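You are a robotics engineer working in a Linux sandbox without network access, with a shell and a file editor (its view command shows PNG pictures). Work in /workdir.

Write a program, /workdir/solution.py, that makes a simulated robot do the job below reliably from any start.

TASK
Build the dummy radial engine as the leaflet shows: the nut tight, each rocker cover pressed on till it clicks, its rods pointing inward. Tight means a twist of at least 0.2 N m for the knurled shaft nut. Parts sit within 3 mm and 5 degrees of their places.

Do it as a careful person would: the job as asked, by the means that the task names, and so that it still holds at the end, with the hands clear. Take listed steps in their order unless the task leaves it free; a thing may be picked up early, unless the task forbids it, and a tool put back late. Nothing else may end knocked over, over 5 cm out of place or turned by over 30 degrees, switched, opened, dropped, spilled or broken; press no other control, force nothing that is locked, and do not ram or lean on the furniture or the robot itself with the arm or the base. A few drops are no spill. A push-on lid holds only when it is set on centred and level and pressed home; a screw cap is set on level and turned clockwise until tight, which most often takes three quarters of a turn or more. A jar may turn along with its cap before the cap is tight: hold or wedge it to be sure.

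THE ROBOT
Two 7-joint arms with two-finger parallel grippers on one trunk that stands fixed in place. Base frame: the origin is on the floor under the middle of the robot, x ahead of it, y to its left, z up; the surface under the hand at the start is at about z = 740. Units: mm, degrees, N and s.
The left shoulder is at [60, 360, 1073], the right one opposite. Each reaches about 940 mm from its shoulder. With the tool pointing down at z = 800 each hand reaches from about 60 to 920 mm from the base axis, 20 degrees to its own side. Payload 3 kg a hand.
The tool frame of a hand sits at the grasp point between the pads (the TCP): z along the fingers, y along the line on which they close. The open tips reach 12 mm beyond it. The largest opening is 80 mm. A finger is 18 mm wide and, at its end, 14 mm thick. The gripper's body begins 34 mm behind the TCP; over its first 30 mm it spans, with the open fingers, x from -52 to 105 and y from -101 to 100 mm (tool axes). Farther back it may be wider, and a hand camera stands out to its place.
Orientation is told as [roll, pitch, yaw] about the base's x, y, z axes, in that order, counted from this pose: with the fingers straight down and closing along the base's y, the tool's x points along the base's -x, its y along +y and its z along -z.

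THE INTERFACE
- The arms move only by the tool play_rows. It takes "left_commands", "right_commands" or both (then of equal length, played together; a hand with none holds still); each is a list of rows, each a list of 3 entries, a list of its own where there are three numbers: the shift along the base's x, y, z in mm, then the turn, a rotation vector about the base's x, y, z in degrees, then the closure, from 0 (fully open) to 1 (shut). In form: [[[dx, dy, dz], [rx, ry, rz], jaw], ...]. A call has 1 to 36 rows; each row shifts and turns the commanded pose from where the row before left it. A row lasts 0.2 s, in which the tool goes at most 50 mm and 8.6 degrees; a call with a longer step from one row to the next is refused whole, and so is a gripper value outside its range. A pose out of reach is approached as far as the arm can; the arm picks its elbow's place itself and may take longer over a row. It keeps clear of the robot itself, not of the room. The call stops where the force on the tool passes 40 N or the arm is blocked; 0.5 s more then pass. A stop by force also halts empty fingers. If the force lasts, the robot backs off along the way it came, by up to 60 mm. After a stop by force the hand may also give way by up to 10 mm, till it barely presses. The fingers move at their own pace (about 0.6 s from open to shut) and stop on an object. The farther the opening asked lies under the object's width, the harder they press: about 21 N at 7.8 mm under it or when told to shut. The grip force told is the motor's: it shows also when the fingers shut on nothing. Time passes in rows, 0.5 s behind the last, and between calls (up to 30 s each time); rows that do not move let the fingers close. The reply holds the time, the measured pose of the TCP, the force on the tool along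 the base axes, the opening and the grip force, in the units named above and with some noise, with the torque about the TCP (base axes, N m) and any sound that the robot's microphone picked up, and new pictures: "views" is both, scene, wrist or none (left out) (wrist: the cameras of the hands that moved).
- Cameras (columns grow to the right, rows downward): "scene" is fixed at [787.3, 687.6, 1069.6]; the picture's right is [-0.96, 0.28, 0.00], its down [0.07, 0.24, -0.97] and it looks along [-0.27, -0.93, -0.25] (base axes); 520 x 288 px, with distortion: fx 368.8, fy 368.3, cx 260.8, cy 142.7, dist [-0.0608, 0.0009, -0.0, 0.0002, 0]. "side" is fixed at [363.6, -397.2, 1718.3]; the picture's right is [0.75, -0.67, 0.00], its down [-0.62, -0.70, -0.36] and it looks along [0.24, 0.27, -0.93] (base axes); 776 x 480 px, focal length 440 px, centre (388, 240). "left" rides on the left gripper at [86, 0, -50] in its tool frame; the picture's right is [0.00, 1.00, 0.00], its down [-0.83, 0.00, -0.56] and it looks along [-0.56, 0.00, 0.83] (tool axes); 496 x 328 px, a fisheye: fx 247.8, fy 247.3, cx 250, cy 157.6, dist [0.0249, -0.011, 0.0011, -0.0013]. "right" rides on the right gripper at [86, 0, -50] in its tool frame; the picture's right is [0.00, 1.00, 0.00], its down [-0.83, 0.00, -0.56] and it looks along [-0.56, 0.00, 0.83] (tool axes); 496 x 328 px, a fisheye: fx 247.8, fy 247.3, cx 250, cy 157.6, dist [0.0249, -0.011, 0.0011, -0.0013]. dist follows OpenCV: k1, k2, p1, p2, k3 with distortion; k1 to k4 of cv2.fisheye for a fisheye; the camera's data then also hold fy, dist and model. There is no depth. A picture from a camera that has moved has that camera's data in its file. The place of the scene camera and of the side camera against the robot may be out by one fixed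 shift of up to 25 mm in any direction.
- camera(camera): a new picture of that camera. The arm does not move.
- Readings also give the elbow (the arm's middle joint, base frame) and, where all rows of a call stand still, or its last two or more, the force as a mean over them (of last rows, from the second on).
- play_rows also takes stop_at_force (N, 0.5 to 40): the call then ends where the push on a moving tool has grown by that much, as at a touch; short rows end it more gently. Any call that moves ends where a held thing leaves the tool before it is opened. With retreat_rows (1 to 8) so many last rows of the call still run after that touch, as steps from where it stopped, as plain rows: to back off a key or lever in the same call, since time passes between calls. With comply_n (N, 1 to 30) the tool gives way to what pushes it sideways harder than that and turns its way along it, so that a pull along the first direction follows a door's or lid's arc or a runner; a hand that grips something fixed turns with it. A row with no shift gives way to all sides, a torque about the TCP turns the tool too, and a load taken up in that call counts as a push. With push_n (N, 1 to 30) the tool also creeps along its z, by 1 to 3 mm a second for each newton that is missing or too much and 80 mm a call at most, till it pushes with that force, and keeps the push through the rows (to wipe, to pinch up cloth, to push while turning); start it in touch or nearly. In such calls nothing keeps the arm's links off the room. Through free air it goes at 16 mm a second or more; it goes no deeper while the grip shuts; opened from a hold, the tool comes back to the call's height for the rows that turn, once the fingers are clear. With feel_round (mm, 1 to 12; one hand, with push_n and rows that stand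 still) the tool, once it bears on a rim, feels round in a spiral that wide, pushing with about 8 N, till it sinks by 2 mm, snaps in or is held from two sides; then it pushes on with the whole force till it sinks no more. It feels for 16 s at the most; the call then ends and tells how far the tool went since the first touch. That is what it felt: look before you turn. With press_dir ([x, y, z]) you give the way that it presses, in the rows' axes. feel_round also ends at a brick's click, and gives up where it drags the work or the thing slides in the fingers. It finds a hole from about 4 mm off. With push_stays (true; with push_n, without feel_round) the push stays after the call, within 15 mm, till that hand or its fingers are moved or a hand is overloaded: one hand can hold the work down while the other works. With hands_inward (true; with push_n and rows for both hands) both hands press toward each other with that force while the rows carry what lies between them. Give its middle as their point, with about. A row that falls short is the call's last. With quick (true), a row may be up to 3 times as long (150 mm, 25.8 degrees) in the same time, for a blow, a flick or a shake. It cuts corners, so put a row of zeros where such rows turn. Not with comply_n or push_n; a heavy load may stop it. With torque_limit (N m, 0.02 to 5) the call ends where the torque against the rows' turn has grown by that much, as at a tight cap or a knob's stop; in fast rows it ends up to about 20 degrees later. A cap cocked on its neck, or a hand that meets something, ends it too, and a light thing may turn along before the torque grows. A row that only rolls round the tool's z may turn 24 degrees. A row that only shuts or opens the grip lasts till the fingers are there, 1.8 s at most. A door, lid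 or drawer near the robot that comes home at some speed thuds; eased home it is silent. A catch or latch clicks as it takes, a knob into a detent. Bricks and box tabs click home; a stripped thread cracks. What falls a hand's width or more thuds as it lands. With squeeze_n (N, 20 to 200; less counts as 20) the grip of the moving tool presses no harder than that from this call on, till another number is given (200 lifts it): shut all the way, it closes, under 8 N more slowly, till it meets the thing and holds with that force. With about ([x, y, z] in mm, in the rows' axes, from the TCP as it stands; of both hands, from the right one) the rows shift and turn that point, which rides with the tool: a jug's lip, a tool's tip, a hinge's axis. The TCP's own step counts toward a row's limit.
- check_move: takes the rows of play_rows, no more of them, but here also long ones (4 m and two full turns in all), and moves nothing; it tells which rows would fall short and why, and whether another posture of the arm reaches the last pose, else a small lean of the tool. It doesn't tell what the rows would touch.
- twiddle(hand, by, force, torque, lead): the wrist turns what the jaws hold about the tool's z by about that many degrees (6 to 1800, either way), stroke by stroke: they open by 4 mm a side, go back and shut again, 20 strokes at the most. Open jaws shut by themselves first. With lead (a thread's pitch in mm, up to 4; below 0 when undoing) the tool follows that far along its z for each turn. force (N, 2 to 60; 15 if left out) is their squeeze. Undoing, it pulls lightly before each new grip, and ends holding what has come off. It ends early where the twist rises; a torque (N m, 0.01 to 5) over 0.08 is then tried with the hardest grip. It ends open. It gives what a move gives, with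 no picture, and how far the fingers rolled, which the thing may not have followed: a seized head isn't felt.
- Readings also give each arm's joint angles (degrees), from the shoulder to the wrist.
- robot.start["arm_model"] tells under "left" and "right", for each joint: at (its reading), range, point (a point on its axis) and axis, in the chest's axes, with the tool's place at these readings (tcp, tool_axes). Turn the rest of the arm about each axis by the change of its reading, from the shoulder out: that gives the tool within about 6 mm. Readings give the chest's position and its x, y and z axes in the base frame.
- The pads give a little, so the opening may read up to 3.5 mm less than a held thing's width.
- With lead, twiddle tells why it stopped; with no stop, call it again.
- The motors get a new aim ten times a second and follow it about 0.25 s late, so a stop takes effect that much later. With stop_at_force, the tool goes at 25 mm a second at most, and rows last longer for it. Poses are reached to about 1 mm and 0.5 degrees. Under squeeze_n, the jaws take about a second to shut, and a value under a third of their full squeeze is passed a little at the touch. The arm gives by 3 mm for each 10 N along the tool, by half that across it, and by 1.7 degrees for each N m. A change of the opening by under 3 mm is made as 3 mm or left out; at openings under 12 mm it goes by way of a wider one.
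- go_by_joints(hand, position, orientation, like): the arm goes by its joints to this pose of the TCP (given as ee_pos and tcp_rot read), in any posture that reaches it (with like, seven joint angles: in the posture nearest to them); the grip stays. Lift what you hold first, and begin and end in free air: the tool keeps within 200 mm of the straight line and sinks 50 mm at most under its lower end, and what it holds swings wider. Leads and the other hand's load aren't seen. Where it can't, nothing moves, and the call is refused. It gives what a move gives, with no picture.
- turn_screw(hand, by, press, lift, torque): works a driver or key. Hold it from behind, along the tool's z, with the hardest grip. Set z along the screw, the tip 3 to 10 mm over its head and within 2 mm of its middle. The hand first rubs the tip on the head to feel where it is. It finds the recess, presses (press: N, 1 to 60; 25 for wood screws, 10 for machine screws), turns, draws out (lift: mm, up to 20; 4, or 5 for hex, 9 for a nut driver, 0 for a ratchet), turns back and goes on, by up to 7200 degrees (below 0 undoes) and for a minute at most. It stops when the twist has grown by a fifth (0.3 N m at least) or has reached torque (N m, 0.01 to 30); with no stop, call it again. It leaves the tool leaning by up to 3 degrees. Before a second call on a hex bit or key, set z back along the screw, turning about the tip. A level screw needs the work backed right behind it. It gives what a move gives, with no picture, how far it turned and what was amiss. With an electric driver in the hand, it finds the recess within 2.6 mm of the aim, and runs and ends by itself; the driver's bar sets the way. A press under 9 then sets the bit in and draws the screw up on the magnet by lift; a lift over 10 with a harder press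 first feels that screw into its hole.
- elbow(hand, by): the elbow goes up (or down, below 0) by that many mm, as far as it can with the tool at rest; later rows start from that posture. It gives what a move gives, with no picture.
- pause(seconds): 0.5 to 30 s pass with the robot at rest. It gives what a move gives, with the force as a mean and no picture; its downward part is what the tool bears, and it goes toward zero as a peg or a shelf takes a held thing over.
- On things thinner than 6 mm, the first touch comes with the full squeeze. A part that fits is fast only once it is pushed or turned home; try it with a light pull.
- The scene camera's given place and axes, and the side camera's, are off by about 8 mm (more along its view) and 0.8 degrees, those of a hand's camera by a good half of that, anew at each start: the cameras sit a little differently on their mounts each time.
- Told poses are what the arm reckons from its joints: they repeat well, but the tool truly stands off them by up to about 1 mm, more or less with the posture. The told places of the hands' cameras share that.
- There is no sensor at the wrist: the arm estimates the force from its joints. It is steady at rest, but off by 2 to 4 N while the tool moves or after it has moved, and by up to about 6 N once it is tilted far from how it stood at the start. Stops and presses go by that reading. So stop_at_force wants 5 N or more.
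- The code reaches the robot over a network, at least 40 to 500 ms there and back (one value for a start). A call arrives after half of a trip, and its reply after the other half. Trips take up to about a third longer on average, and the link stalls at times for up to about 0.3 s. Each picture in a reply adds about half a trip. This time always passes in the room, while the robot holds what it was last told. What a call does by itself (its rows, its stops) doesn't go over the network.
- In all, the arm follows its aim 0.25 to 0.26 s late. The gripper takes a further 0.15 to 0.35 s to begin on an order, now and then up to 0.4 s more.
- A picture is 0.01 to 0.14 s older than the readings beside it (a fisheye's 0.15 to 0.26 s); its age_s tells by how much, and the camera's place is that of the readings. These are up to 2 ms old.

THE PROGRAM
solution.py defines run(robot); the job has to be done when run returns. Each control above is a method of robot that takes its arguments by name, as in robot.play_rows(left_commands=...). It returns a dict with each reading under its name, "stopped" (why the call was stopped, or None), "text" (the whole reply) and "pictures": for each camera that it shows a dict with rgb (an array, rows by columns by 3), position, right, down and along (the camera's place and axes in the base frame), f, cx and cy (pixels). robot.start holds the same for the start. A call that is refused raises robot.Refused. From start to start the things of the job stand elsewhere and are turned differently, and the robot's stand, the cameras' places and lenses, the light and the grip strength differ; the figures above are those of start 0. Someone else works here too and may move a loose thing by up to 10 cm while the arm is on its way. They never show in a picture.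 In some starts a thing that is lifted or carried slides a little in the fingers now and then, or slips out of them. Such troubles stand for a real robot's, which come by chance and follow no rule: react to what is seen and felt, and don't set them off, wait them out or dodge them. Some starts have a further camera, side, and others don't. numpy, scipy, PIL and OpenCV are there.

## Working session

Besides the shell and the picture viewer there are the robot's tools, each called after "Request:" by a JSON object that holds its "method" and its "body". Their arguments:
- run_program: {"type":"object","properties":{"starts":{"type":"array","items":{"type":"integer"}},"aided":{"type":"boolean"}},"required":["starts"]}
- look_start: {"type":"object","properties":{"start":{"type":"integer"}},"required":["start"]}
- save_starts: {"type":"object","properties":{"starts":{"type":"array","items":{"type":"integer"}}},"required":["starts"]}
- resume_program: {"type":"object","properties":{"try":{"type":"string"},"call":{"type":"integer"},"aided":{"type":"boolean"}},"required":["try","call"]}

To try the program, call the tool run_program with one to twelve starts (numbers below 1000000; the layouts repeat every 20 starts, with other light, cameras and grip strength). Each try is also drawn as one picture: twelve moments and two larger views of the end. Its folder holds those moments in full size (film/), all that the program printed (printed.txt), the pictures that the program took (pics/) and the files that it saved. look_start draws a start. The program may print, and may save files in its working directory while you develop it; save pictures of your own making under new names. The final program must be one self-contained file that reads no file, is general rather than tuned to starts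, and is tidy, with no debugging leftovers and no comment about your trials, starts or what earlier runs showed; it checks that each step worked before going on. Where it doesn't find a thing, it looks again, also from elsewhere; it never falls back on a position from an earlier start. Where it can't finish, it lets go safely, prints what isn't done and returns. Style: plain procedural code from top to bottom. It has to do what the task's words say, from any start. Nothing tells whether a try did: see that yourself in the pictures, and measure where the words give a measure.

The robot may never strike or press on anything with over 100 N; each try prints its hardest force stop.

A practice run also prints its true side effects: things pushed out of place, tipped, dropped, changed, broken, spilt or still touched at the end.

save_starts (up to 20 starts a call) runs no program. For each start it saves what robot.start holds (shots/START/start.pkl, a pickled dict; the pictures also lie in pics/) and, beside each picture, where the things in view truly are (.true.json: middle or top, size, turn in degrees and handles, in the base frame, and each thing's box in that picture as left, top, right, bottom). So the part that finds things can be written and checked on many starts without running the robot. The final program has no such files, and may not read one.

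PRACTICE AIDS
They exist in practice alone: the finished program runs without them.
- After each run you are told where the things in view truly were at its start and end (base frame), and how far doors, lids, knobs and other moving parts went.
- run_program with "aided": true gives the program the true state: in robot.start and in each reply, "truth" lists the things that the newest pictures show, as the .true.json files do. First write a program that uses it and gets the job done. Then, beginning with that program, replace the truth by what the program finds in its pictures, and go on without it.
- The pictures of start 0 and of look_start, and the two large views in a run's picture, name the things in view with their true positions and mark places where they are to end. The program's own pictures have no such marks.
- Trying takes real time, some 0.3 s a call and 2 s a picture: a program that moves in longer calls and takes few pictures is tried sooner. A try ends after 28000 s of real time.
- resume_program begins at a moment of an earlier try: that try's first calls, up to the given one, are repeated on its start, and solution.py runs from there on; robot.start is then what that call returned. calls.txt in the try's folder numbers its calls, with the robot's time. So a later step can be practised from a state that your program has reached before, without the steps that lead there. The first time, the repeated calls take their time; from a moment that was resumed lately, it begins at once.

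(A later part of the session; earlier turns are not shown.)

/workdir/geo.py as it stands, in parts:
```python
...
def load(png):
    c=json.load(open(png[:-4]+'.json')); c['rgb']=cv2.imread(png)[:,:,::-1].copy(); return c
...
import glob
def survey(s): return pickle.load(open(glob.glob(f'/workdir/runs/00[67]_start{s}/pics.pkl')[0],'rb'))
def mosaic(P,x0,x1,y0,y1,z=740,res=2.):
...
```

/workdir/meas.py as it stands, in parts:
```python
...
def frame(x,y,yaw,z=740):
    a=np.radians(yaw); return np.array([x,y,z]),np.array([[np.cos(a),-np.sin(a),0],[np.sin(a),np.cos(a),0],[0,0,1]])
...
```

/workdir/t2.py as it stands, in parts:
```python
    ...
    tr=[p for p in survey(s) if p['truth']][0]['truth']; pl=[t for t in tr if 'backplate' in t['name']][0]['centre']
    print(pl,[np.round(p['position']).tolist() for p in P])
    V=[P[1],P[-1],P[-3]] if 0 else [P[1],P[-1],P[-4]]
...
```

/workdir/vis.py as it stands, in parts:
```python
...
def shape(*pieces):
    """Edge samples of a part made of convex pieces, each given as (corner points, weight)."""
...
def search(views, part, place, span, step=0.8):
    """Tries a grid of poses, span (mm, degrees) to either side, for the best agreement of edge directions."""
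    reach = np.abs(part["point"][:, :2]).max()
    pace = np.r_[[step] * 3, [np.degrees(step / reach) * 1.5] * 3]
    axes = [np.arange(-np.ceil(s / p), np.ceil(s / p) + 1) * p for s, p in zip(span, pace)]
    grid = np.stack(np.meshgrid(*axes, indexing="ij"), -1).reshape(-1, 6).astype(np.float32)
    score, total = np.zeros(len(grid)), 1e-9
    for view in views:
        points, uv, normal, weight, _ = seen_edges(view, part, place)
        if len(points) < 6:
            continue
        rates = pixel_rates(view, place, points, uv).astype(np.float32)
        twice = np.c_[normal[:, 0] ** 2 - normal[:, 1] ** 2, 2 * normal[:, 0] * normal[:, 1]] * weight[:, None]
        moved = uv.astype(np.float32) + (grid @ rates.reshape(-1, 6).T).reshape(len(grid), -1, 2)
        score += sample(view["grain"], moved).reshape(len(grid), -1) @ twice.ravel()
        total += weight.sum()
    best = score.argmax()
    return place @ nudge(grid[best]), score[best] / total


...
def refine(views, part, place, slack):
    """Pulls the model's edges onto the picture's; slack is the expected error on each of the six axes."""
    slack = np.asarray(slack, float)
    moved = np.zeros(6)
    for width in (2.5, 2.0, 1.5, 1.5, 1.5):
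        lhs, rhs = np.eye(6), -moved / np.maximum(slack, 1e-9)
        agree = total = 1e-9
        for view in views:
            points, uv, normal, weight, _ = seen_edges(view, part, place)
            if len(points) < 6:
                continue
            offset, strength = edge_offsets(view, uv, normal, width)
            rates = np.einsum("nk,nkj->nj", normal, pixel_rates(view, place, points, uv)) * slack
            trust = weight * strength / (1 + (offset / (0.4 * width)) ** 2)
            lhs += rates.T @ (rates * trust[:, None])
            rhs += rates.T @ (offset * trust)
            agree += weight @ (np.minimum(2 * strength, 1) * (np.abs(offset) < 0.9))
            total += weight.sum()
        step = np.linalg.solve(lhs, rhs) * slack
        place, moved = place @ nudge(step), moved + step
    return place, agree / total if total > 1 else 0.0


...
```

View /workdir/v/m1.png

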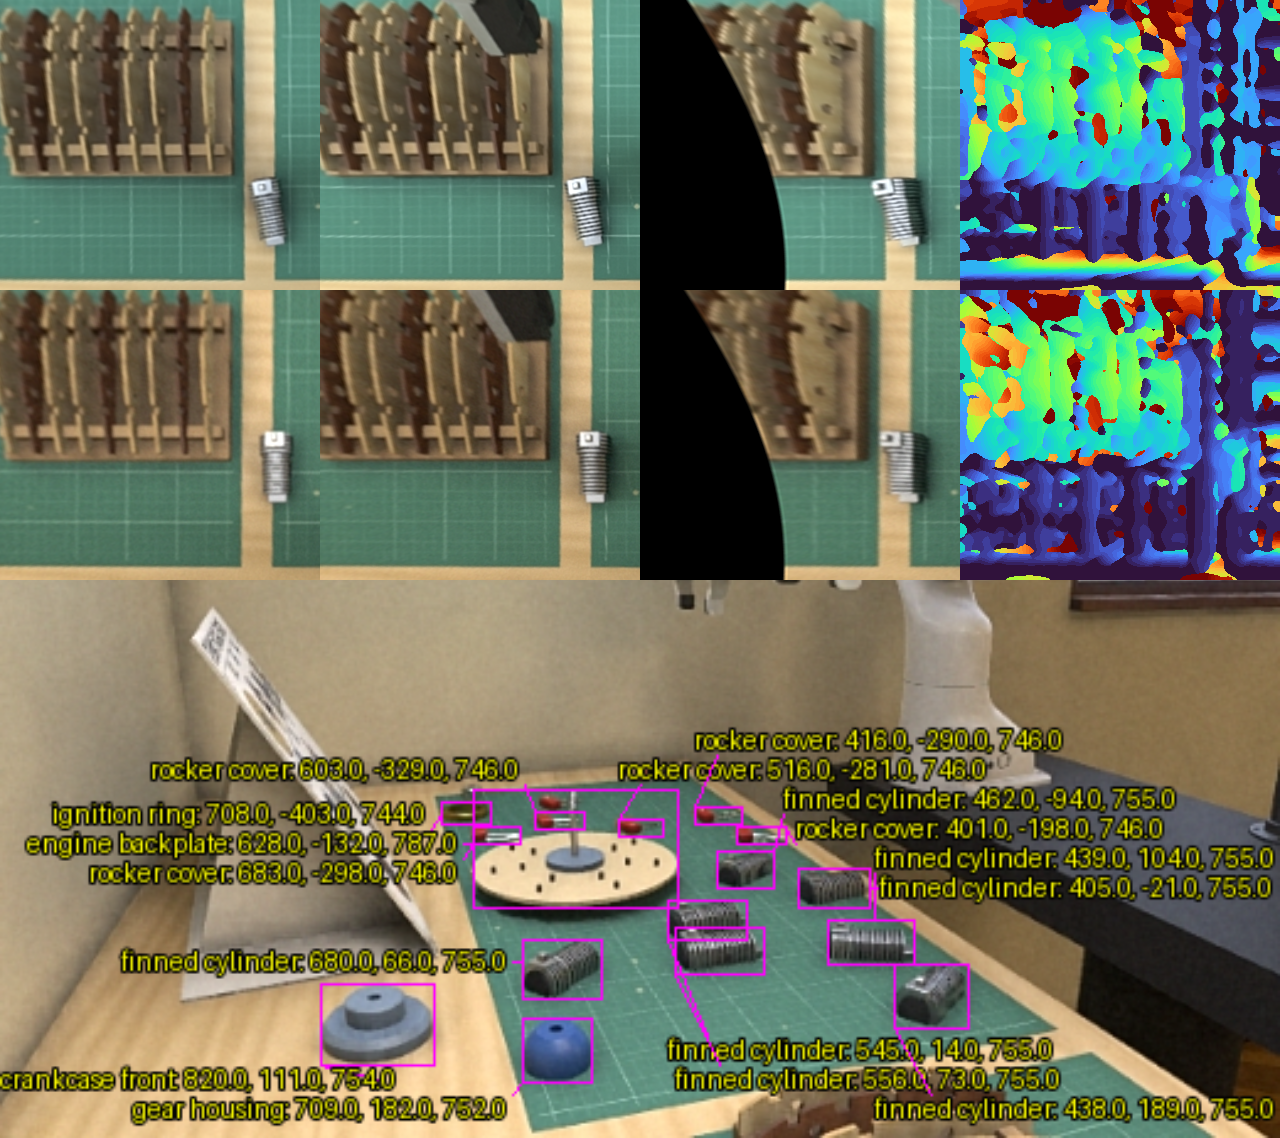

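```bash
cd /workdir
python - <<'EOF'
import json,glob
z={}
for s in range(20):
    for f in glob.glob(f'/workdir/shots/{s}/**/*.true.json',recursive=True):
        d=json.load(open(f)); d=d if isinstance(d,list) else d.get('things',d)
        for t in d: z.setdefault(t['name'],set()).add(t.get('centre',t.get('top'))[2])
print(z)
EOF
mkdir -p src && cat > src/a.py <<'EOF'
"""Builds the dummy radial engine with the two hand cameras.

Poses are 4x4 matrices in the base frame (mm, degrees). A hand's pose is the identity where its fingers point
straight down and close along y; its camera then lies toward -x. A part's origin is on its underside.
"""
from types import SimpleNamespace

import cv2
import numpy as np
from scipy.optimize import least_squares
from scipy.spatial import ConvexHull
from scipy.spatial.transform import Rotation

HANDS = ("left", "right")
TABLE = 740.0
CRUISE = TABLE + 175
DECK = 20.0
SHAFT_TOP = 94.0
PALM = 34.0
SLOT = 360 / 7


# Geometry

def pose(x=0.0, y=0.0, z=0.0, yaw=0.0, pitch=0.0, roll=0.0):
    m = np.eye(4)
    m[:3, :3] = Rotation.from_euler("xyz", [roll, pitch, yaw], degrees=True).as_matrix()
    m[:3, 3] = x, y, z
    return m


def nudge(step):
    """The pose made of a shift and a rotation vector."""
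    m = np.eye(4)
    m[:3, :3] = cv2.Rodrigues(np.radians(np.asarray(step[3:], float)))[0]
    m[:3, 3] = step[:3]
    return m


def inv(m):
    return np.linalg.inv(m)


def apply(m, points):
    return np.asarray(points, float) @ m[:3, :3].T + m[:3, 3]


def between(a, b):
    """The shift and the rotation vector, in base axes, that lead from pose a to pose b."""
    return np.r_[b[:3, 3] - a[:3, 3], Rotation.from_matrix(b[:3, :3] @ a[:3, :3].T).as_rotvec(degrees=True)]


def apart(a, b):
    return np.linalg.norm(a[:3, 3] - b[:3, 3])


def yaw_of(m):
    return np.degrees(np.arctan2(m[1, 0], m[0, 0]))


def tilt_of(m):
    return np.degrees(np.arccos(np.clip(m[2, 2], -1, 1)))


def raised(m, height):
    return pose(z=height) @ m


def at_height(m, z):
    return raised(m, z - m[2, 3])


def box(x0, x1, y0, y1, z0, z1):
    return np.array([[x, y, z] for x in (x0, x1) for y in (y0, y1) for z in (z0, z1)], float)


def lathe(profile, x=0.0, y=0.0):
    n = int(np.clip(2 * max(r for r, _ in profile), 12, 64))
    a = np.arange(n) * 2 * np.pi / n
    grow = 2 / (1 + np.cos(np.pi / n))
    return np.vstack([np.c_[x + grow * r * np.cos(a), y + grow * r * np.sin(a), np.full(n, z)] for r, z in profile])


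def arch(x0, x1, half, z0, z1, z2):
    a = np.radians([0, 30, 60, 90])
    side = [(half, z0)] + list(zip(half * np.cos(a), z1 + (z2 - z1) * np.sin(a)))
    return np.array([[x, s * y, z] for x in (x0, x1) for s in (-1, 1) for y, z in side])


def rounded(points, radius):
    ball = [pose(yaw=a, pitch=b)[:3, 0] for a in range(0, 360, 30) for b in range(-90, 91, 30)]
    return (np.asarray(points, float)[:, None] + radius * np.array(ball)).reshape(-1, 3)


def model(pieces, **facts):
    """Edge samples and faces of a body made of convex pieces, each given as (corner points, weight of its edges)."""
    rows, solids = [], []
    for index, (points, weight) in enumerate(pieces):
        points = np.unique(np.round(points, 6), axis=0)
        hull = ConvexHull(points)
        faces = hull.equations
        solids.append(np.unique(np.round(faces, 4), axis=0))
        for i, (corners, neighbours) in enumerate(zip(hull.simplices, hull.neighbors)):
            for k, j in enumerate(neighbours):
                if j > i and faces[i, :3] @ faces[j, :3] < 0.9999:
                    a, b = points[np.delete(corners, k)]
                    length = np.linalg.norm(b - a)
                    count = int(length / 2.5) + 1
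                    for s in (np.arange(count) + 0.5) / count:
                        rows.append([*(a + s * (b - a)), *(b - a) / length, *faces[i, :3], *faces[j, :3],
                                     weight * length / count, index])
    rows = np.array(rows)
    hull_points = rows[np.unique(np.round(rows[:, :3] / 3), axis=0, return_index=True)[1], :3]
    return SimpleNamespace(point=rows[:, :3], tangent=rows[:, 3:6], left=rows[:, 6:9], right=rows[:, 9:12],
                           weight=rows[:, 12], owner=rows[:, 13].astype(int), solids=solids, cloud=hull_points, **facts)


def joined(members):
    """One model of several (model, pose) pairs that hide each other."""
    first = np.cumsum([0] + [len(part.solids) for part, _ in members])
    whole = {name: np.vstack([getattr(part, name) @ at[:3, :3].T for part, at in members])
             for name in ("tangent", "left", "right")}
    whole.update({name: np.vstack([apply(at, getattr(part, name)) for part, at in members]) for name in ("point", "cloud")})
    return SimpleNamespace(weight=np.concatenate([part.weight for part, _ in members]),
                           owner=np.concatenate([part.owner + k for (part, _), k in zip(members, first)]),
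                           solids=[faces @ inv(at) for part, at in members for faces in part.solids], keyed=True, **whole)


def bore(z, radius=4.15):
    return lathe([(radius, z), (radius, z + 0.05)])


# The kit. grip: where the TCP goes on the part; width: the part between the pads; seats: its places on the plate;
# entry: how far above its seat it first meets its pegs, stud, boss or shaft.

SPOKES = [pose(yaw=k * SLOT) for k in range(7)]
RIM = model([(lathe([(100, DECK), (100, DECK - 0.05)]), 0.5)], keyed=False)
PLATE = model([(lathe([(100, DECK), (100, DECK - 0.05)]), 0.5), (lathe([(29, DECK), (29, 28)]), 0.5),
               (lathe([(4, 28), (4, SHAFT_TOP)]), 0.5)]
              + [(apply(spoke, lathe([(2, DECK), (2, DECK + 6)], r)), 3) for spoke in SPOKES for r in (52, 80)])
CYLINDER = model(
    [(arch(-49, 8.8, 10.9, 0, 9.7, 19), 1.5), (box(-56.7, -49, -8.7, 8.7, 0.5, 7.3), 2),
     (np.vstack([box(-7, 7, -8.9, 8.9, 19, 23.8), box(-6.5, 6.5, -8.4, 8.4, 19, 24.3)]), 2),
     (np.vstack([box(-3, 3, -3, 3, 24.3, 29.1), box(-2, 2, -2, 2, 24.3, 30.1)]), 1.5)]
    + [(arch(3.8 * i - 49, 3.8 * i - 47, 14, 1.8, 11.5, 22), 0.15) for i in range(10)]
    + [(arch(3.8 * i - 49, 3.8 * i - 47, 16, 1.8, 13, 23.6), 1 if i == 14 else 0.15) for i in range(10, 15)],
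    name="cylinder", keyed=True, middle=(-21, 0, 17), grip=(-21, 0, 16), width=28, entry=6,
    seats=[spoke @ pose(87, 0, DECK) for spoke in SPOKES])
CRANKCASE = model(
    [(lathe([(37, 0), (37, 9), (33, 14)]), 1), (lathe([(20, 14), (20, 27), (19, 28)]), 1), (bore(28), 6)],
    name="crankcase front", keyed=False, middle=(0, 0, 28), grip=(0, 0, 31), width=40, entry=66, seats=[pose(z=28)])
RING = model(
    [(lathe([(29.5, 0), (29.5, 8), (28.6, 9)]), 1), (bore(9, 20.45), 2)],
    name="ignition ring", keyed=False, middle=(0, 0, 6), grip=(0, 0, 14), width=59, entry=14, seats=[pose(z=42)])
HOUSING = model(
    [(lathe([(22, 0), (22, 4), (21, 10), (18.5, 16.5), (15.8, 21), (13.1, 24)]), 1), (bore(24), 4)],
    name="gear housing", keyed=False, middle=(0, 0, 12), grip=(0, 0, 14), width=44, entry=38, seats=[pose(z=56)])
NUT = model(
    [(lathe([(13.3, 0), (13.3, 13.1), (12.5, 14)]), 1), (bore(14), 3)],
    name="shaft nut", keyed=False, middle=(0, 0, 14), grip=(0, 0, 14.5), width=26.5, entry=7, seats=[pose(z=87)])
COVER = model(
    [(rounded(box(-6, 6, -13, 13, 2, 10), 2), 1)] + [(lathe([(1.55, 12), (1.55, 12.7)], 0, y), 3) for y in (-8, 8)]
    + [(rounded([[-8, 9.3 * side, 2.5], [-43.5, 5.2 * side, 2.5]], 1.35), 0.4) for side in (-1, 1)],
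    name="rocker cover", keyed=True, middle=(0, 0, 8), grip=(0, 0, 13.5), width=30, entry=6,
    seats=[spoke @ pose(87, 0, DECK + 24.3) for spoke in SPOKES])
KIT = (CYLINDER, CRANKCASE, RING, HOUSING, NUT, COVER)


def hand_boxes(opening):
    """The gripper as boxes (x0, x1, y0, y1, z0, z1) in the hand's frame."""
    half = opening / 2
    return np.array([(-9, 9, half, half + 14, -12, 10), (-9, 9, -half - 14, -half, -12, 10),
                     (-10, 10, half, half + 30, 10, PALM), (-10, 10, -half - 30, -half, 10, PALM),
                     (-32, 32, -104, 104, PALM, 100), (25, 52, -20, 20, PALM, 100), (-105, -32, -15, 15, PALM, 70),
                     (-50, 50, -50, 50, 100, 260)])


# Pictures and model fitting

def project(view, points):
    c = (np.asarray(points, float) - view.camera[:3, 3]) @ view.camera[:3, :3]
    r = np.maximum(np.hypot(c[..., 0], c[..., 1]), 1e-9)
    angle = np.arctan2(r, c[..., 2])
    scale = angle * np.polyval(view.lens, np.minimum(angle * angle, 3.0)) / r
    return view.centre + view.focal * c[..., :2] * scale[..., None]


def on_level(view, uv, z):
    """Where the rays of these pixels meet the height z."""
    xy = (np.asarray(uv, float) - view.centre) / view.focal
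    angle = bent = np.maximum(np.linalg.norm(xy, axis=-1, keepdims=True), 1e-9)
    for _ in range(5):
        angle = bent / np.polyval(view.lens, angle * angle)
    ray = np.concatenate([xy * np.sin(angle) / bent, np.cos(angle)], -1) @ view.camera[:3, :3].T
    return view.camera[:3, 3] + ray * (z - view.camera[2, 3]) / np.minimum(ray[..., 2:], -1e-3)


def sample(image, uv):
    flat = np.asarray(uv, np.float32).reshape(-1, 2)
    padded = np.zeros((len(flat) // 1024 * 1024 + 1024, 2), np.float32)
    padded[:len(flat)] = flat
    out = cv2.remap(image, padded.reshape(-1, 1024, 2), None, cv2.INTER_LINEAR)
    return out.reshape(len(padded), -1)[:len(flat)].reshape(uv.shape[:-1] + image.shape[2:])


def vivid(colours):
    return 2 * colours - colours.mean(-1, keepdims=True)


def disc(size):
    return cv2.getStructuringElement(cv2.MORPH_ELLIPSE, (size, size))


def blank_out(view, points):
    """Leaves what lies behind the hull of these points out of all later fits in the view."""
    hull = cv2.convexHull(np.round(project(view, points)).astype(np.int32))
    cv2.fillConvexPoly(view.free, hull, 0)
    cv2.polylines(view.free, [hull], True, 0, 3)


def make_view(picture, hand, tool, opening, mount):
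    told = np.eye(4)
    told[:3] = np.array([picture["right"], picture["down"], picture["along"], picture["position"]]).T
    soft = cv2.GaussianBlur(picture["rgb"].astype(np.float32), (0, 0), 0.7) + 25
    tone = vivid(np.log(soft))
    gx, gy = cv2.Sobel(tone, cv2.CV_32F, 1, 0, scale=1 / 8), cv2.Sobel(tone, cv2.CV_32F, 0, 1, scale=1 / 8)
    xx, xy, yy = (gx * gx).sum(2), (gx * gy).sum(2), (gy * gy).sum(2)
    view = SimpleNamespace(
        hand=hand, tool=tool, told=told, camera=told @ mount, lens=[*picture["dist"][::-1], 1.0],
        centre=np.array([picture["cx"], picture["cy"]]), focal=np.array([picture["f"], picture["fy"]]), soft=soft,
        grain=np.dstack([xx - yy, 2 * xy]) / (xx + yy + 0.08 ** 2)[..., None], free=np.zeros(xx.shape, np.float32))
    cv2.circle(view.free, np.round(view.centre).astype(int), int(1.1 * picture["f"]), 1, -1)
    cv2.rectangle(view.free, (0, 0), (xx.shape[1] - 1, xx.shape[0] - 1), 0, 5)
    half = opening / 2
    for side in (-1, 1):
        tip = box(-9, 9, half + 1, half + 14, -12, 6)
        link = np.vstack([box(-9, 9, half + 4, half + 16, 4, 6), box(-9, 9, half + 10, half + 32, 28, PALM)])
        for piece in (tip, link, box(-26, 0, 0, 50, PALM, 60), box(-26, 0, 50, 104, PALM, 60)):
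            blank_out(view, apply(tool, piece * [1, side, 1]))
    return view


def outline(part, eye):
    """Which edge samples of the part show from the eye (given in the part's frame)."""
    ray = eye - part.point
    ray /= np.linalg.norm(ray, axis=1, keepdims=True)
    left, right = (part.left * ray).sum(1) > 0, (part.right * ray).sum(1) > 0
    sharp = (part.left * part.right).sum(1) < 0.8
    keep = np.flatnonzero((left != right) | (left & right & sharp))
    for index, faces in enumerate(part.solids):
        gap = (part.point[keep] + 0.3 * ray[keep]) @ faces[:, :3].T + faces[:, 3]
        rate = ray[keep] @ faces[:, :3].T
        reach = -gap / np.where(np.abs(rate) < 1e-9, 1e-9, rate)
        enter = np.where(rate <= -1e-9, reach, 0).max(1, initial=0)
        leave = np.where(rate > -1e-9, reach, np.inf).min(1, initial=np.inf)
        keep = keep[(enter >= leave) | (part.owner[keep] == index)]
    return keep


def seen_edges(view, part, place):
    """The part's edge samples in the view: points, pixel normals and weights, and the share that isn't covered."""
    keep = outline(part, apply(inv(place), view.camera[:3, 3]))
    points = part.point[keep]
    uv = project(view, apply(place, points))
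    along = (project(view, apply(place, points + 0.05 * part.tangent[keep])) - uv) / 0.05
    size = np.maximum(np.linalg.norm(along, axis=1), 1e-6)
    weight, free = part.weight[keep] * size, sample(view.free, uv) > 0.9
    normal = along[:, ::-1] * [-1, 1] / size[:, None]
    return points[free], normal[free], weight[free], weight[free].sum() / max(weight.sum(), 1e-9)


def pixel_rates(view, place, points):
    uv = project(view, apply(place, points))
    return uv, np.stack([(project(view, apply(place @ nudge(0.01 * e), points)) - uv) / 0.01 for e in np.eye(6)], -1)


def search(view, part, place, span, step):
    """Tries a grid of poses, span (mm, degrees) to either side, for the best agreement of edge directions."""
    points, normal, weight, shown = seen_edges(view, part, place)
    if shown < 0.15:
        return place, 0.0
    pace = np.repeat([step, np.degrees(1.5 * step / np.abs(part.point).max())], 3)
    axes = [np.arange(-np.ceil(s / p), np.ceil(s / p) + 1) * p for s, p in zip(span, pace)]
    grid = np.stack(np.meshgrid(*axes, indexing="ij"), -1).reshape(-1, 6).astype(np.float32)
    uv, rates = (a.astype(np.float32) for a in pixel_rates(view, place, points))
    doubled = np.c_[normal[:, 0] ** 2 - normal[:, 1] ** 2, 2 * normal[:, 0] * normal[:, 1]] * weight[:, None]
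    score = np.concatenate([
        sample(view.grain, uv + (chunk @ rates.reshape(-1, 6).T).reshape(len(chunk), -1, 2)).reshape(len(chunk), -1)
        @ doubled.ravel() for chunk in np.array_split(grid, len(grid) // 500 + 1)])
    return place @ nudge(grid[score.argmax()]), score.max() / weight.sum()


def edge_offsets(view, uv, normal, width):
    """How far along its normal each sample's nearest edge lies (pixels), and how clear that edge is (0 to 1)."""
    s = np.arange(-width - 0.75, width + 0.8, 0.25)
    profile = sample(view.soft, uv[:, None] + s[:, None] * normal[:, None])
    profile = vivid(profile / np.maximum(profile.mean(1, keepdims=True), 1))
    slope = np.linalg.norm(profile[:, 4:] - profile[:, :-4], axis=-1)
    before, here, after, s = slope[:, :-2], slope[:, 1:-1], slope[:, 2:], s[3:-3]
    merit = np.where((here >= before) & (here > after) & (here > 0.035), np.sqrt(here) / (1 + (s / width) ** 2), 0)
    peak = np.arange(len(uv)), merit.argmax(1)
    shift = (before - after)[peak] / np.minimum(2 * (before - 2 * here + after)[peak], -1e-9)
    return s[peak[1]] + 0.25 * np.clip(shift, -1, 1), np.where(merit[peak] > 0, here[peak] / (here[peak] + 0.1), 0)


def refine(view, part, place, slack):
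    """Pulls the part's edges onto the picture's; slack is the expected error on each of the six axes.

    Returns the pose and the share of the edges that agree with the picture.
    """
    points, normal, weight, shown = seen_edges(view, part, place)
    if shown < 0.15:
        return place, 0.0
    slack, moved = np.asarray(slack, float), np.zeros(6)
    for width in (2.5, 2.0, 1.5, 1.5, 1.5):
        uv, rates = pixel_rates(view, place, points)
        offset, strength = edge_offsets(view, uv, normal, width)
        rates = np.einsum("nk,nkj->nj", normal, rates) * slack
        trust = weight * strength / (1 + (offset / (0.4 * width)) ** 2)
        step = np.linalg.solve(np.eye(6) + rates.T @ (rates * trust[:, None]), rates.T @ (offset * trust) - moved)
        place, moved = place @ nudge(step * slack), moved + step
    return place, weight @ (np.minimum(2 * strength, 1) * (np.abs(offset) < 0.9)) / weight.sum()


def fit_flat(view, part, place, reach, turn):
    """The pose of a level part that lies within reach (mm) and turn (degrees) of place, and the fit's quality."""
    step = 1.4 * apart(view.camera, place) / view.focal[0]
    turn *= part.keyed
    count = int(np.ceil(turn / 12))
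    for span in ([reach, reach, 0, 0, 0, min(turn, 12)], [2, 2, 0, 0, 0, min(turn, 3)]):
        starts = np.linspace(-turn, turn, 2 * count + 1)[1::2] if count else [0]
        place = max((search(view, part, place @ pose(yaw=a), span, step) for a in starts), key=lambda t: t[1])[0]
        step, count = step / 2, 0
    return refine(view, part, place, [2, 2, 0, 0, 0, 3 * part.keyed])


# Reading the bench

CELL = 2.0
GRID = np.stack(np.meshgrid(np.arange(150, 1000, CELL), np.arange(-750, 750, CELL), [TABLE], indexing="ij"), -1)[:, :, 0]
MAT_TINT = (-0.38, 0.2)


def tints(view):
    """Per pixel: log(red / green), log(green / blue) and log(green), with the colour cast taken out by the mat."""
    red, green, blue = cv2.split(np.log(cv2.GaussianBlur(view.soft, (0, 0), 0.7) - 20))
    tint = np.dstack([red - green, green - blue, green])
    mat = (tint[..., 0] < -0.2) & (tint[..., 1] > 0) & (view.free > 0)
    if mat.sum() > 2000:
        tint[..., :2] += np.float32(MAT_TINT - np.median(tint[mat][:, :2], axis=0))
    return tint


def overhead(views):
    """The tints of the table top on GRID, each cell from the nearest camera that sees it (NaN where none does)."""
    top, nearest = np.full(GRID.shape, np.nan, np.float32), np.full(GRID.shape[:2], np.inf)
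    for view in views:
        uv, distance = project(view, GRID), np.linalg.norm(GRID - view.camera[:3, 3], axis=-1)
        better = (sample(cv2.erode(view.free, disc(25), borderValue=1), uv) > 0.99) & (distance < nearest)
        top[better], nearest[better] = sample(tints(view), uv[better]), distance[better]
    return top


def patches(mask, close=1, clean=1):
    """The connected patches of a mask as arrays of (row, column), the largest first."""
    mask = cv2.morphologyEx(mask.astype(np.uint8), cv2.MORPH_CLOSE, disc(close))
    count, labels = cv2.connectedComponents(cv2.morphologyEx(mask, cv2.MORPH_OPEN, disc(clean)))
    cells = np.argwhere(labels)
    owner = labels[labels > 0]
    return sorted((cells[owner == i] for i in range(1, count)), key=len, reverse=True)


def is_green(top):
    return (top[..., 0] < -0.22) & (top[..., 1] > 0.05)


def find_mat(top):
    """The corners (x, y) of the cutting mat before the robot, front right and back left."""
    mats = [GRID[tuple(patch.T)][:, :2] for patch in patches(is_green(top), 3, 5) if len(patch) * CELL ** 2 > 4e4]
    if not mats:
        raise RuntimeError("the cutting mat is not in sight")
    return np.percentile(min(mats, key=lambda mat: abs(mat[:, 1].mean())), [0.2, 99.8], axis=0)


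def within(corners):
    return ((GRID[..., :2] > corners[0]) & (GRID[..., :2] < corners[1])).all(-1)


def find_wall(top, mat):
    """The y of the wall, from the dark seam at the table's right end."""
    strip = np.ma.masked_invalid(top[(GRID[:, 0, 0] > mat[0, 0]) & (GRID[:, 0, 0] < mat[1, 0]), :, 2])
    depth = np.ma.median(np.minimum(strip[:, :-16], strip[:, 16:]) - strip[:, 8:-8], axis=0).filled(0)
    y = GRID[0, 8:-8, 1]
    return y[np.argmax(depth * (y < mat[0, 1] - 25) * (y > mat[0, 1] - 250))] + 3


def find_leaflet(top, mat):
    """Points on the leaflet, which leans back behind the mat."""
    pale = (top[..., 0] + top[..., 1] < 0.42) & (top[..., 0] > -0.1) & within([mat[1] - (60, 800), mat[1] + (150, 0)])
    for patch in patches(pale, 1, 9)[:1]:
        cells = GRID[tuple(patch.T)]
        y = np.unique(cells[:, 1])
        foot = np.array([cells[cells[:, 1] == column, 0].min() for column in y])
        lines = [(slope, np.percentile(foot - slope * y, 25)) for slope in np.arange(-0.5, 0.5, 0.01)]
        slope, offset = max(lines, key=lambda line: (np.abs(foot - np.polyval(line, y)) < 3).sum())
        middle = y[np.abs(foot - slope * y - offset) < 6]
        across, up = np.meshgrid(np.arange(middle[0] - 10, middle[-1] + 15, 8), np.arange(0, 270, 8))
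        back = up * np.tan(np.radians(30))
        return np.stack([offset + slope * across + back, across - slope * back, TABLE + up], -1).reshape(-1, 3)
    return np.zeros((0, 3))


def find_clutter(top, mat):
    """Points over whatever stands on the neighbour's mat."""
    beside = within([(mat[0, 0] + 15, mat[1, 1] + 45), mat[1] + (-15, 200)])
    things = patches(beside & ~is_green(top) & np.isfinite(top[..., 0]), 1, 21)
    return np.vstack([np.zeros((0, 3))] + [GRID[tuple(patch[(patch % 3 == 0).all(1)].T)] + (0, 0, 48) for patch in things])


def hints(view):
    """(part, point) pairs where a patch of the picture has that part's colour or bore and about its size."""
    tint = tints(view)
    warm, yellow, light = cv2.split(tint)
    hollow = cv2.morphologyEx(light, cv2.MORPH_BLACKHAT, disc(15)) > 0.35
    cues = ((COVER, (warm > 0.6) & (yellow < 0.6), 3, 3, 250, 1300),
            (RING, (yellow > 0.72) & (warm < 0.55), 3, 1, 500, 2800),
            (HOUSING, yellow < -0.1, 3, 5, 600, 3000),
            (CYLINDER, (warm > -0.2) & (warm + yellow < 0.33), 3, 9, 700, 4000),
            (CRANKCASE, hollow, 1, 3, 20, 150),
            (NUT, hollow, 1, 3, 20, 150))
    for part, mask, close, clean, least, most in cues:
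        for patch in patches(mask & (view.free > 0), close, clean):
            uv = patch.mean(0)[::-1]
            spot, right, down = on_level(view, uv + [(0, 0), (1, 0), (0, 1)], TABLE + part.middle[2])
            if least < len(patch) * np.linalg.norm(np.cross(right - spot, down - spot)) < most:
                yield part, spot
EOF
cat > off.py <<'EOF'
import sys,pickle,glob,time,numpy as np,cv2,importlib.util,os
src=''.join(open(f).read()+'\n\n' for f in sorted(glob.glob('/workdir/src/*.py')))
open('/workdir/main.py','w').write(src.rstrip()+'\n')
import main
from main import *
np.set_printoptions(linewidth=200,suppress=True,precision=2)
def toview(p,mount=np.eye(4)):
    r=p['rpy']; return make_view(p,p['cam'],pose(*p['ee'],r[2],r[1],r[0]),p['opening'],mount)
def survey_set(s):
    P=pickle.load(open(glob.glob(f'/workdir/runs/00[67]_start{s}/pics.pkl')[0],'rb'))
    tr=[p for p in P if p['truth']][-1]['truth']
    return [toview(p) for p in P if p['tag']=='first'],[toview(p) for p in P if p['tag']=='survey'],[p for p in P if p['truth']][0]['truth']
def rgb(view): return np.clip(view.soft-25,0,255)[:,:,::-1].astype(np.uint8)
def draw(view,part,place,size=300,half=None,text=''):
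    pts,n,w,_=seen_edges(view,part,place); uv=project(view,apply(place,pts))
    if len(uv)<2: return np.zeros((size,size,3),np.uint8)
    c=(uv.max(0)+uv.min(0))/2; h=half or (uv.max(0)-uv.min(0)).max()/2+8; s=size/2/h
    M=np.array([[-s,0,size/2+s*c[0]],[0,-s,size/2+s*c[1]]])
    im=cv2.warpAffine((255*(rgb(view)/255.)**0.7).astype(np.uint8),M,(size,size),flags=cv2.INTER_CUBIC)
    off,st=edge_offsets(view,uv,n,1.5)
    for q,o,t in zip(uv@M[:,:2].T+M[:,2],off,st):
        cv2.circle(im,(int(q[0]*8),int(q[1]*8)),6,(0,255,255) if t>0 and abs(o)<.9 else (255,0,255),-1,cv2.LINE_AA,3)
    if text: cv2.putText(im,text,(2,13),0,0.42,(0,0,0),3); cv2.putText(im,text,(2,13),0,0.42,(255,255,255),1)
    return im
def sheet(ims,out,cols=5):
    ims=list(ims)
    while len(ims)%cols: ims.append(np.zeros_like(ims[0]))
    cv2.imwrite(out,np.vstack([np.hstack(ims[i:i+cols]) for i in range(0,len(ims),cols)]))
def topimg(top):
    g=top[...,2]; return np.nan_to_num(np.clip(np.exp(np.dstack([g-top[...,1],g,g+top[...,0]])),0,255)).astype(np.uint8)
def cell(p): return int((p[1]+750)/CELL),int((p[0]-150)/CELL)
EOF
cat > t.py <<'EOF'
from off import *
ims=[]
for s in range(20):
    F,V,tr=survey_set(s); t=time.time()
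    m0=find_mat(overhead(F)); top=overhead(F+V); mat=find_mat(top); w=find_wall(top,mat); L=find_leaflet(top,mat); C=find_clutter(top,mat)
    H=[h for v in V for h in hints(v)]
    print(s,m0.ravel(),mat.ravel(),w,mat[0,1]-w,len(L),len(C),len(H),round(time.time()-t,1))
    im=topimg(top).copy()
    cv2.rectangle(im,cell(mat[0]),cell(mat[1]),(255,255,255),1); cv2.line(im,cell((150,w)),cell((1000,w)),(0,0,255),1)
    for p in np.vstack([L[L[:,2]<760],C]): cv2.circle(im,cell(p),1,(255,0,0),-1)
    for part,p in H: cv2.circle(im,cell(p),3,dict(zip([k.name for k in KIT],[(255,255,0),(255,0,255),(0,255,255),(0,255,0),(255,255,255),(0,128,255)]))[part.name],-1)
    ims.append(cv2.resize(im[::-1,::-1][30:,60:720],None,fx=.6,fy=.6,interpolation=cv2.INTER_AREA))
sheet(ims,'v/m1.png',4)
EOF
python t.py
```

```text
{'engine backplate': {787.0}, 'finned cylinder': {755.0}, 'crankcase front': {754.0}, 'ignition ring': {744.0}, 'gear housing': {752.0}, 'rocker cover': {746.0}}
0 [ 380. -500.  728.  246.] [ 382. -504.  736.  248.] -591.0 87.0 1870 663 477 0.7
1 [ 376. -456.  746.  290.] [ 376. -458.  744.  292.] -545.0 87.0 1020 711 565 0.7
2 [ 432. -446.  778.  290.] [ 432. -452.  784.  292.] -535.0 83.0 1394 650 592 0.7
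3 [ 374. -506.  730.  248.] [ 374. -508.  738.  246.] -597.0 89.0 1870 661 532 0.7
4 [ 332. -452.  686.  296.] [ 332. -454.  688.  296.] -541.0 87.0 1870 703 598 0.7
5 [ 326. -458.  682.  300.] [ 326. -460.  684.  302.] -547.0 87.0 1428 659 595 0.7
6 [ 326. -462.  682.  298.] [ 326. -462.  684.  300.] -551.0 89.0 1938 684 535 0.7
7 [ 334. -504.  680.  240.] [ 332. -508.  684.  240.] -593.0 85.0 1904 685 654 0.7
8 [ 430. -452.  788.  298.] [ 428. -456.  784.  300.] -543.0 87.0 1122 661 459 0.7
9 [ 328. -504.  680.  244.] [ 326. -506.  682.  246.] -591.0 85.0 1904 666 574 0.8
10 [ 430. -444.  774.  294.] [ 432. -448.  782.  294.] -533.0 85.0 1904 668 517 0.7
11 [ 278. -512.  630.  240.] [ 278. -512.  634.  242.] -601.0 89.0 1904 706 570 0.7
12 [ 282. -508.  638.  248.] [ 282. -510.  638.  248.] -597.0 87.0 1360 665 564 0.7
13 [ 280. -446.  632.  294.] [ 278. -448.  632.  296.] -533.0 85.0 1428 657 558 0.7
14 [ 280. -496.  628.  244.] [ 278. -498.  630.  244.] -587.0 89.0 1870 673 555 0.8
15 [ 280. -458.  634.  294.] [ 278. -458.  634.  294.] -547.0 89.0 1904 668 570 0.7
16 [ 276.56 -562.    638.    196.  ] [ 278. -560.  640.  200.] -649.0 89.0 1632 720 602 0.8
17 [ 328. -448.  678.  288.] [ 326. -452.  682.  292.] -537.0 85.0 1836 643 563 0.7
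18 [ 332. -450.  684.  300.] [ 330. -452.  686.  300.] -539.0 87.0 1190 707 578 0.7
19 [ 330. -452.  686.  294.] [ 330. -452.  686.  296.] -539.0 87.0 1870 662 556 0.7
```

View /workdir/v/m1.png

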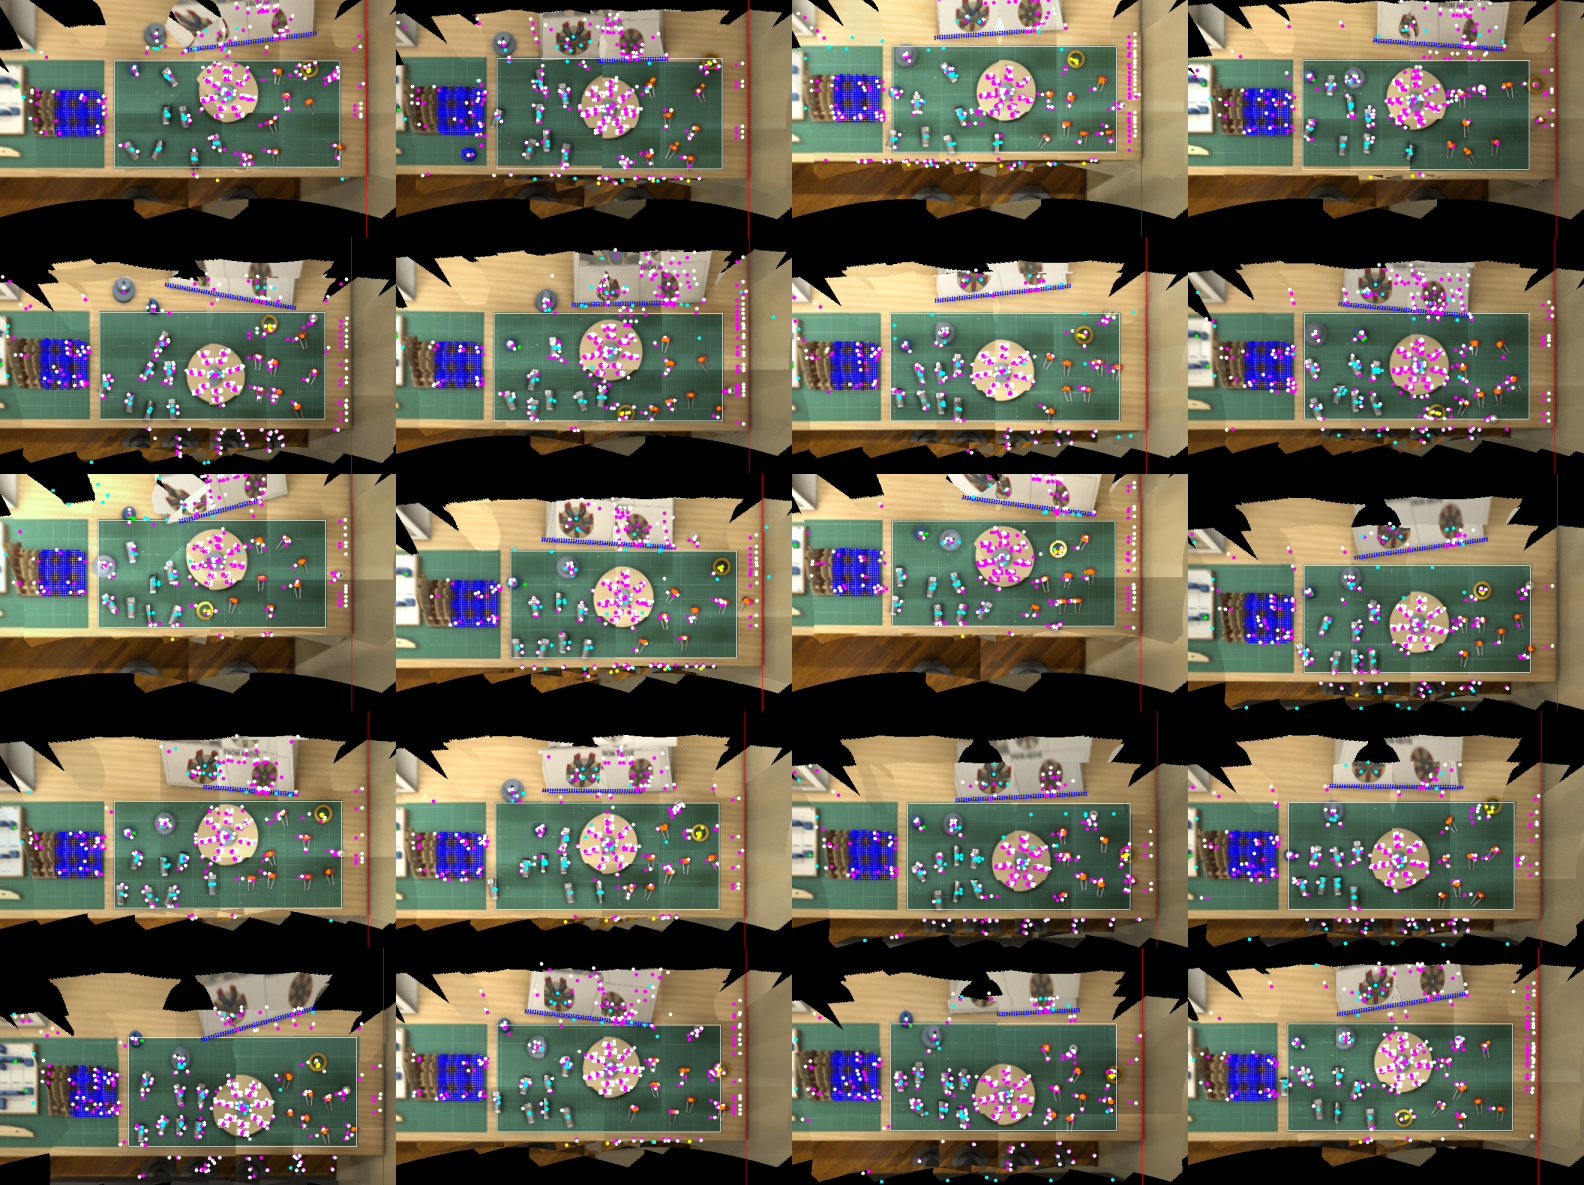

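```bash
cd /workdir && python - <<'EOF'
s=open('src/a.py').read()
a=s.index('def find_leaflet'); b=s.index('def find_clutter')
s=s[:a]+'''def find_leaflet(top, mat):
    """Points on the leaflet, which leans back behind the mat."""
    pale = (top[..., 0] + top[..., 1] < 0.42) & (top[..., 0] > -0.1) & within([mat[1] - (60, 800), mat[1] + (150, -60)])
    cells = np.vstack([np.zeros((0, 3))] + [GRID[tuple(patch.T)] for patch in patches(pale, 1, 5) if len(patch) > 300])
    if len(cells) < 1000:
        return cells[:0]
    y = np.unique(cells[:, 1])
    foot = np.array([cells[cells[:, 1] == column, 0].min() for column in y])
    lines = [(slope, offset) for slope in np.arange(-0.5, 0.5, 0.01) for offset in (foot - slope * y)[::10]]
    slope, offset = max(lines, key=lambda line: (np.abs(foot - line[0] * y - line[1]) < 4).sum())
    along = y[np.abs(foot - slope * y - offset) < 8]
    along = max(np.split(along, np.flatnonzero(np.diff(along) > 90) + 1), key=len)
    across, up = np.meshgrid(np.arange(along[0] - 10, along[-1] + 15, 8), np.arange(0, 270, 8))
    back = up * np.tan(np.radians(30))
    return np.stack([offset + slope * across + back, across - slope * back, TABLE + up], -1).reshape(-1, 3)


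'''+s[b:]
s=s.replace("y > mat[0, 1] - 250))] + 3","y > mat[0, 1] - 250))] + 4")
s=s.replace('''    tint = tints(view)
    warm, yellow, light = cv2.split(tint)
    hollow = cv2.morphologyEx(light, cv2.MORPH_BLACKHAT, disc(15)) > 0.35
''','''    warm, yellow, light = cv2.split(tints(view))
    hollow = cv2.erode(light, cv2.circle(np.zeros((13, 13), np.uint8), (6, 6), 6, 1)) - light > 0.2
''').replace('''(CRANKCASE, hollow, 1, 3, 20, 150),
            (NUT, hollow, 1, 3, 20, 150))''','''(CRANKCASE, hollow & (cv2.erode(yellow, disc(13)) < 0.12), 1, 1, 3, 100),
            (NUT, hollow, 1, 1, 3, 100))''')
s+='''

def find_parts(views, wanted, taken):
    """The loose parts of the wanted kinds in these views, the clearest first; taken holds (x, y, radius) to skip."""
    leads = [(np.linalg.norm(spot - view.camera[:3, 3]), view, part, spot)
             for view in views for part, spot in hints(view) if part in wanted]
    found, tried = [], []
    for distance, view, part, spot in sorted(leads, key=lambda lead: lead[0]):
        known = [item.quality for item in found if item.part is part and np.hypot(*(centre_of(item) - spot)[:2]) < 20]
        repeats = sum(other is part and np.linalg.norm(at - spot) < 15 for other, at in tried)
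        if distance > 430 or repeats >= 3 or max(known, default=0) > 0.75 or any(np.hypot(x - spot[0], y - spot[1]) < r for x, y, r in taken):
            continue
        tried.append((part, spot))
        seed = pose(spot[0], spot[1], TABLE)
        guesses = [seed @ pose(yaw=a) @ pose(-part.middle[0]) for a in range(0, 360, 24 if part.keyed else 360)]
        step = 1.6 * distance / view.focal[0]
        place = max((search(view, part, guess, [8, 8, 0, 0, 0, 10 * part.keyed], step) for guess in guesses), key=lambda t: t[1])[0]
        place, quality = fit_flat(view, part, place, 3, 6)
        if quality > 0.3 and seen_edges(view, part, place)[3] > 0.7:
            found.append(SimpleNamespace(part=part, place=place, quality=quality, view=view))
    kept = []
    for item in sorted(found, key=lambda item: -item.quality):
        if all(np.hypot(*(centre_of(item) - centre_of(other))[:2]) > 24 for other in kept):
            kept.append(item)
    return kept


def centre_of(item):
    return apply(item.place, item.part.middle)
'''
open('src/a.py','w').write(s)
EOF
cat > t.py <<'EOF'
from off import *
from multiprocessing import Pool
def one(s):
    cv2.setNumThreads(1)
    F,V,tr=survey_set(s); t=time.time()
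    top=overhead(F+V); mat=find_mat(top); L=find_leaflet(top,mat)
    pl=[x for x in tr if 'backplate' in x['name']][0]['centre']
    K=find_parts(V,KIT,[(pl[0],pl[1],105)])
    out=f'{s} L{len(L)//34*8} t{time.time()-t:.0f} '; ims=[]
    for part,n in zip(KIT,(7,1,1,1,1,7)):
        I=[i for i in K if i.part is part]
        out+=f' {part.name[:3]} '+' '.join('%.2f'%i.quality for i in I[max(0,n-2):n])+'|'+' '.join('%.2f'%i.quality for i in I[n:n+1])+(f'({len(I)})' if len(I)<n else '')
        ims+=[draw(i.view,part,i.place,110,text=f'{s} {i.quality:.2f}') for i in I[n-1:n]]
        for x in tr:
            if x['name'].split()[-1]==part.name.split()[-1]:
                T=pose(*x['centre'][:2],740,x['yaw'])@pose({'cyl':24,'roc':18.5}.get(part.name[:3],0))
                if not any(apart(T,i.place)<12 and (not part.keyed or abs(between(T,i.place)[5])<8) for i in I[:n]): out+=' MISS'
    return out,ims
with Pool(2) as p: R=p.map(one,range(20))
for o,_ in R: print(o)
sheet([i for _,I in R for i in I],'v/m1.png',12)
EOF
OMP_NUM_THREADS=1 python t.py
```

```text
multiprocessing.pool.RemoteTraceback: 
"""
Traceback (most recent call last):
  File "/workdir/t.py", line 8, in one
    K=find_parts(V,KIT,[(pl[0],pl[1],105)])
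  File "/workdir/main.py", line 442, in find_parts
    for view in views for part, spot in hints(view) if part in wanted]
                                                       ^^^^^^^^^^^^^^
ValueError: operands could not be broadcast together with shapes (1801,3) (1208,3) 
"""

The above exception was the direct cause of the following exception:

Traceback (most recent call last):
  File "/workdir/t.py", line 19, in <module>
    with Pool(2) as p: R=p.map(one,range(20))
                         ~~~~~^^^^^^^^^^^^^^^
ValueError: operands could not be broadcast together with shapes (1801,3) (1208,3) 
```

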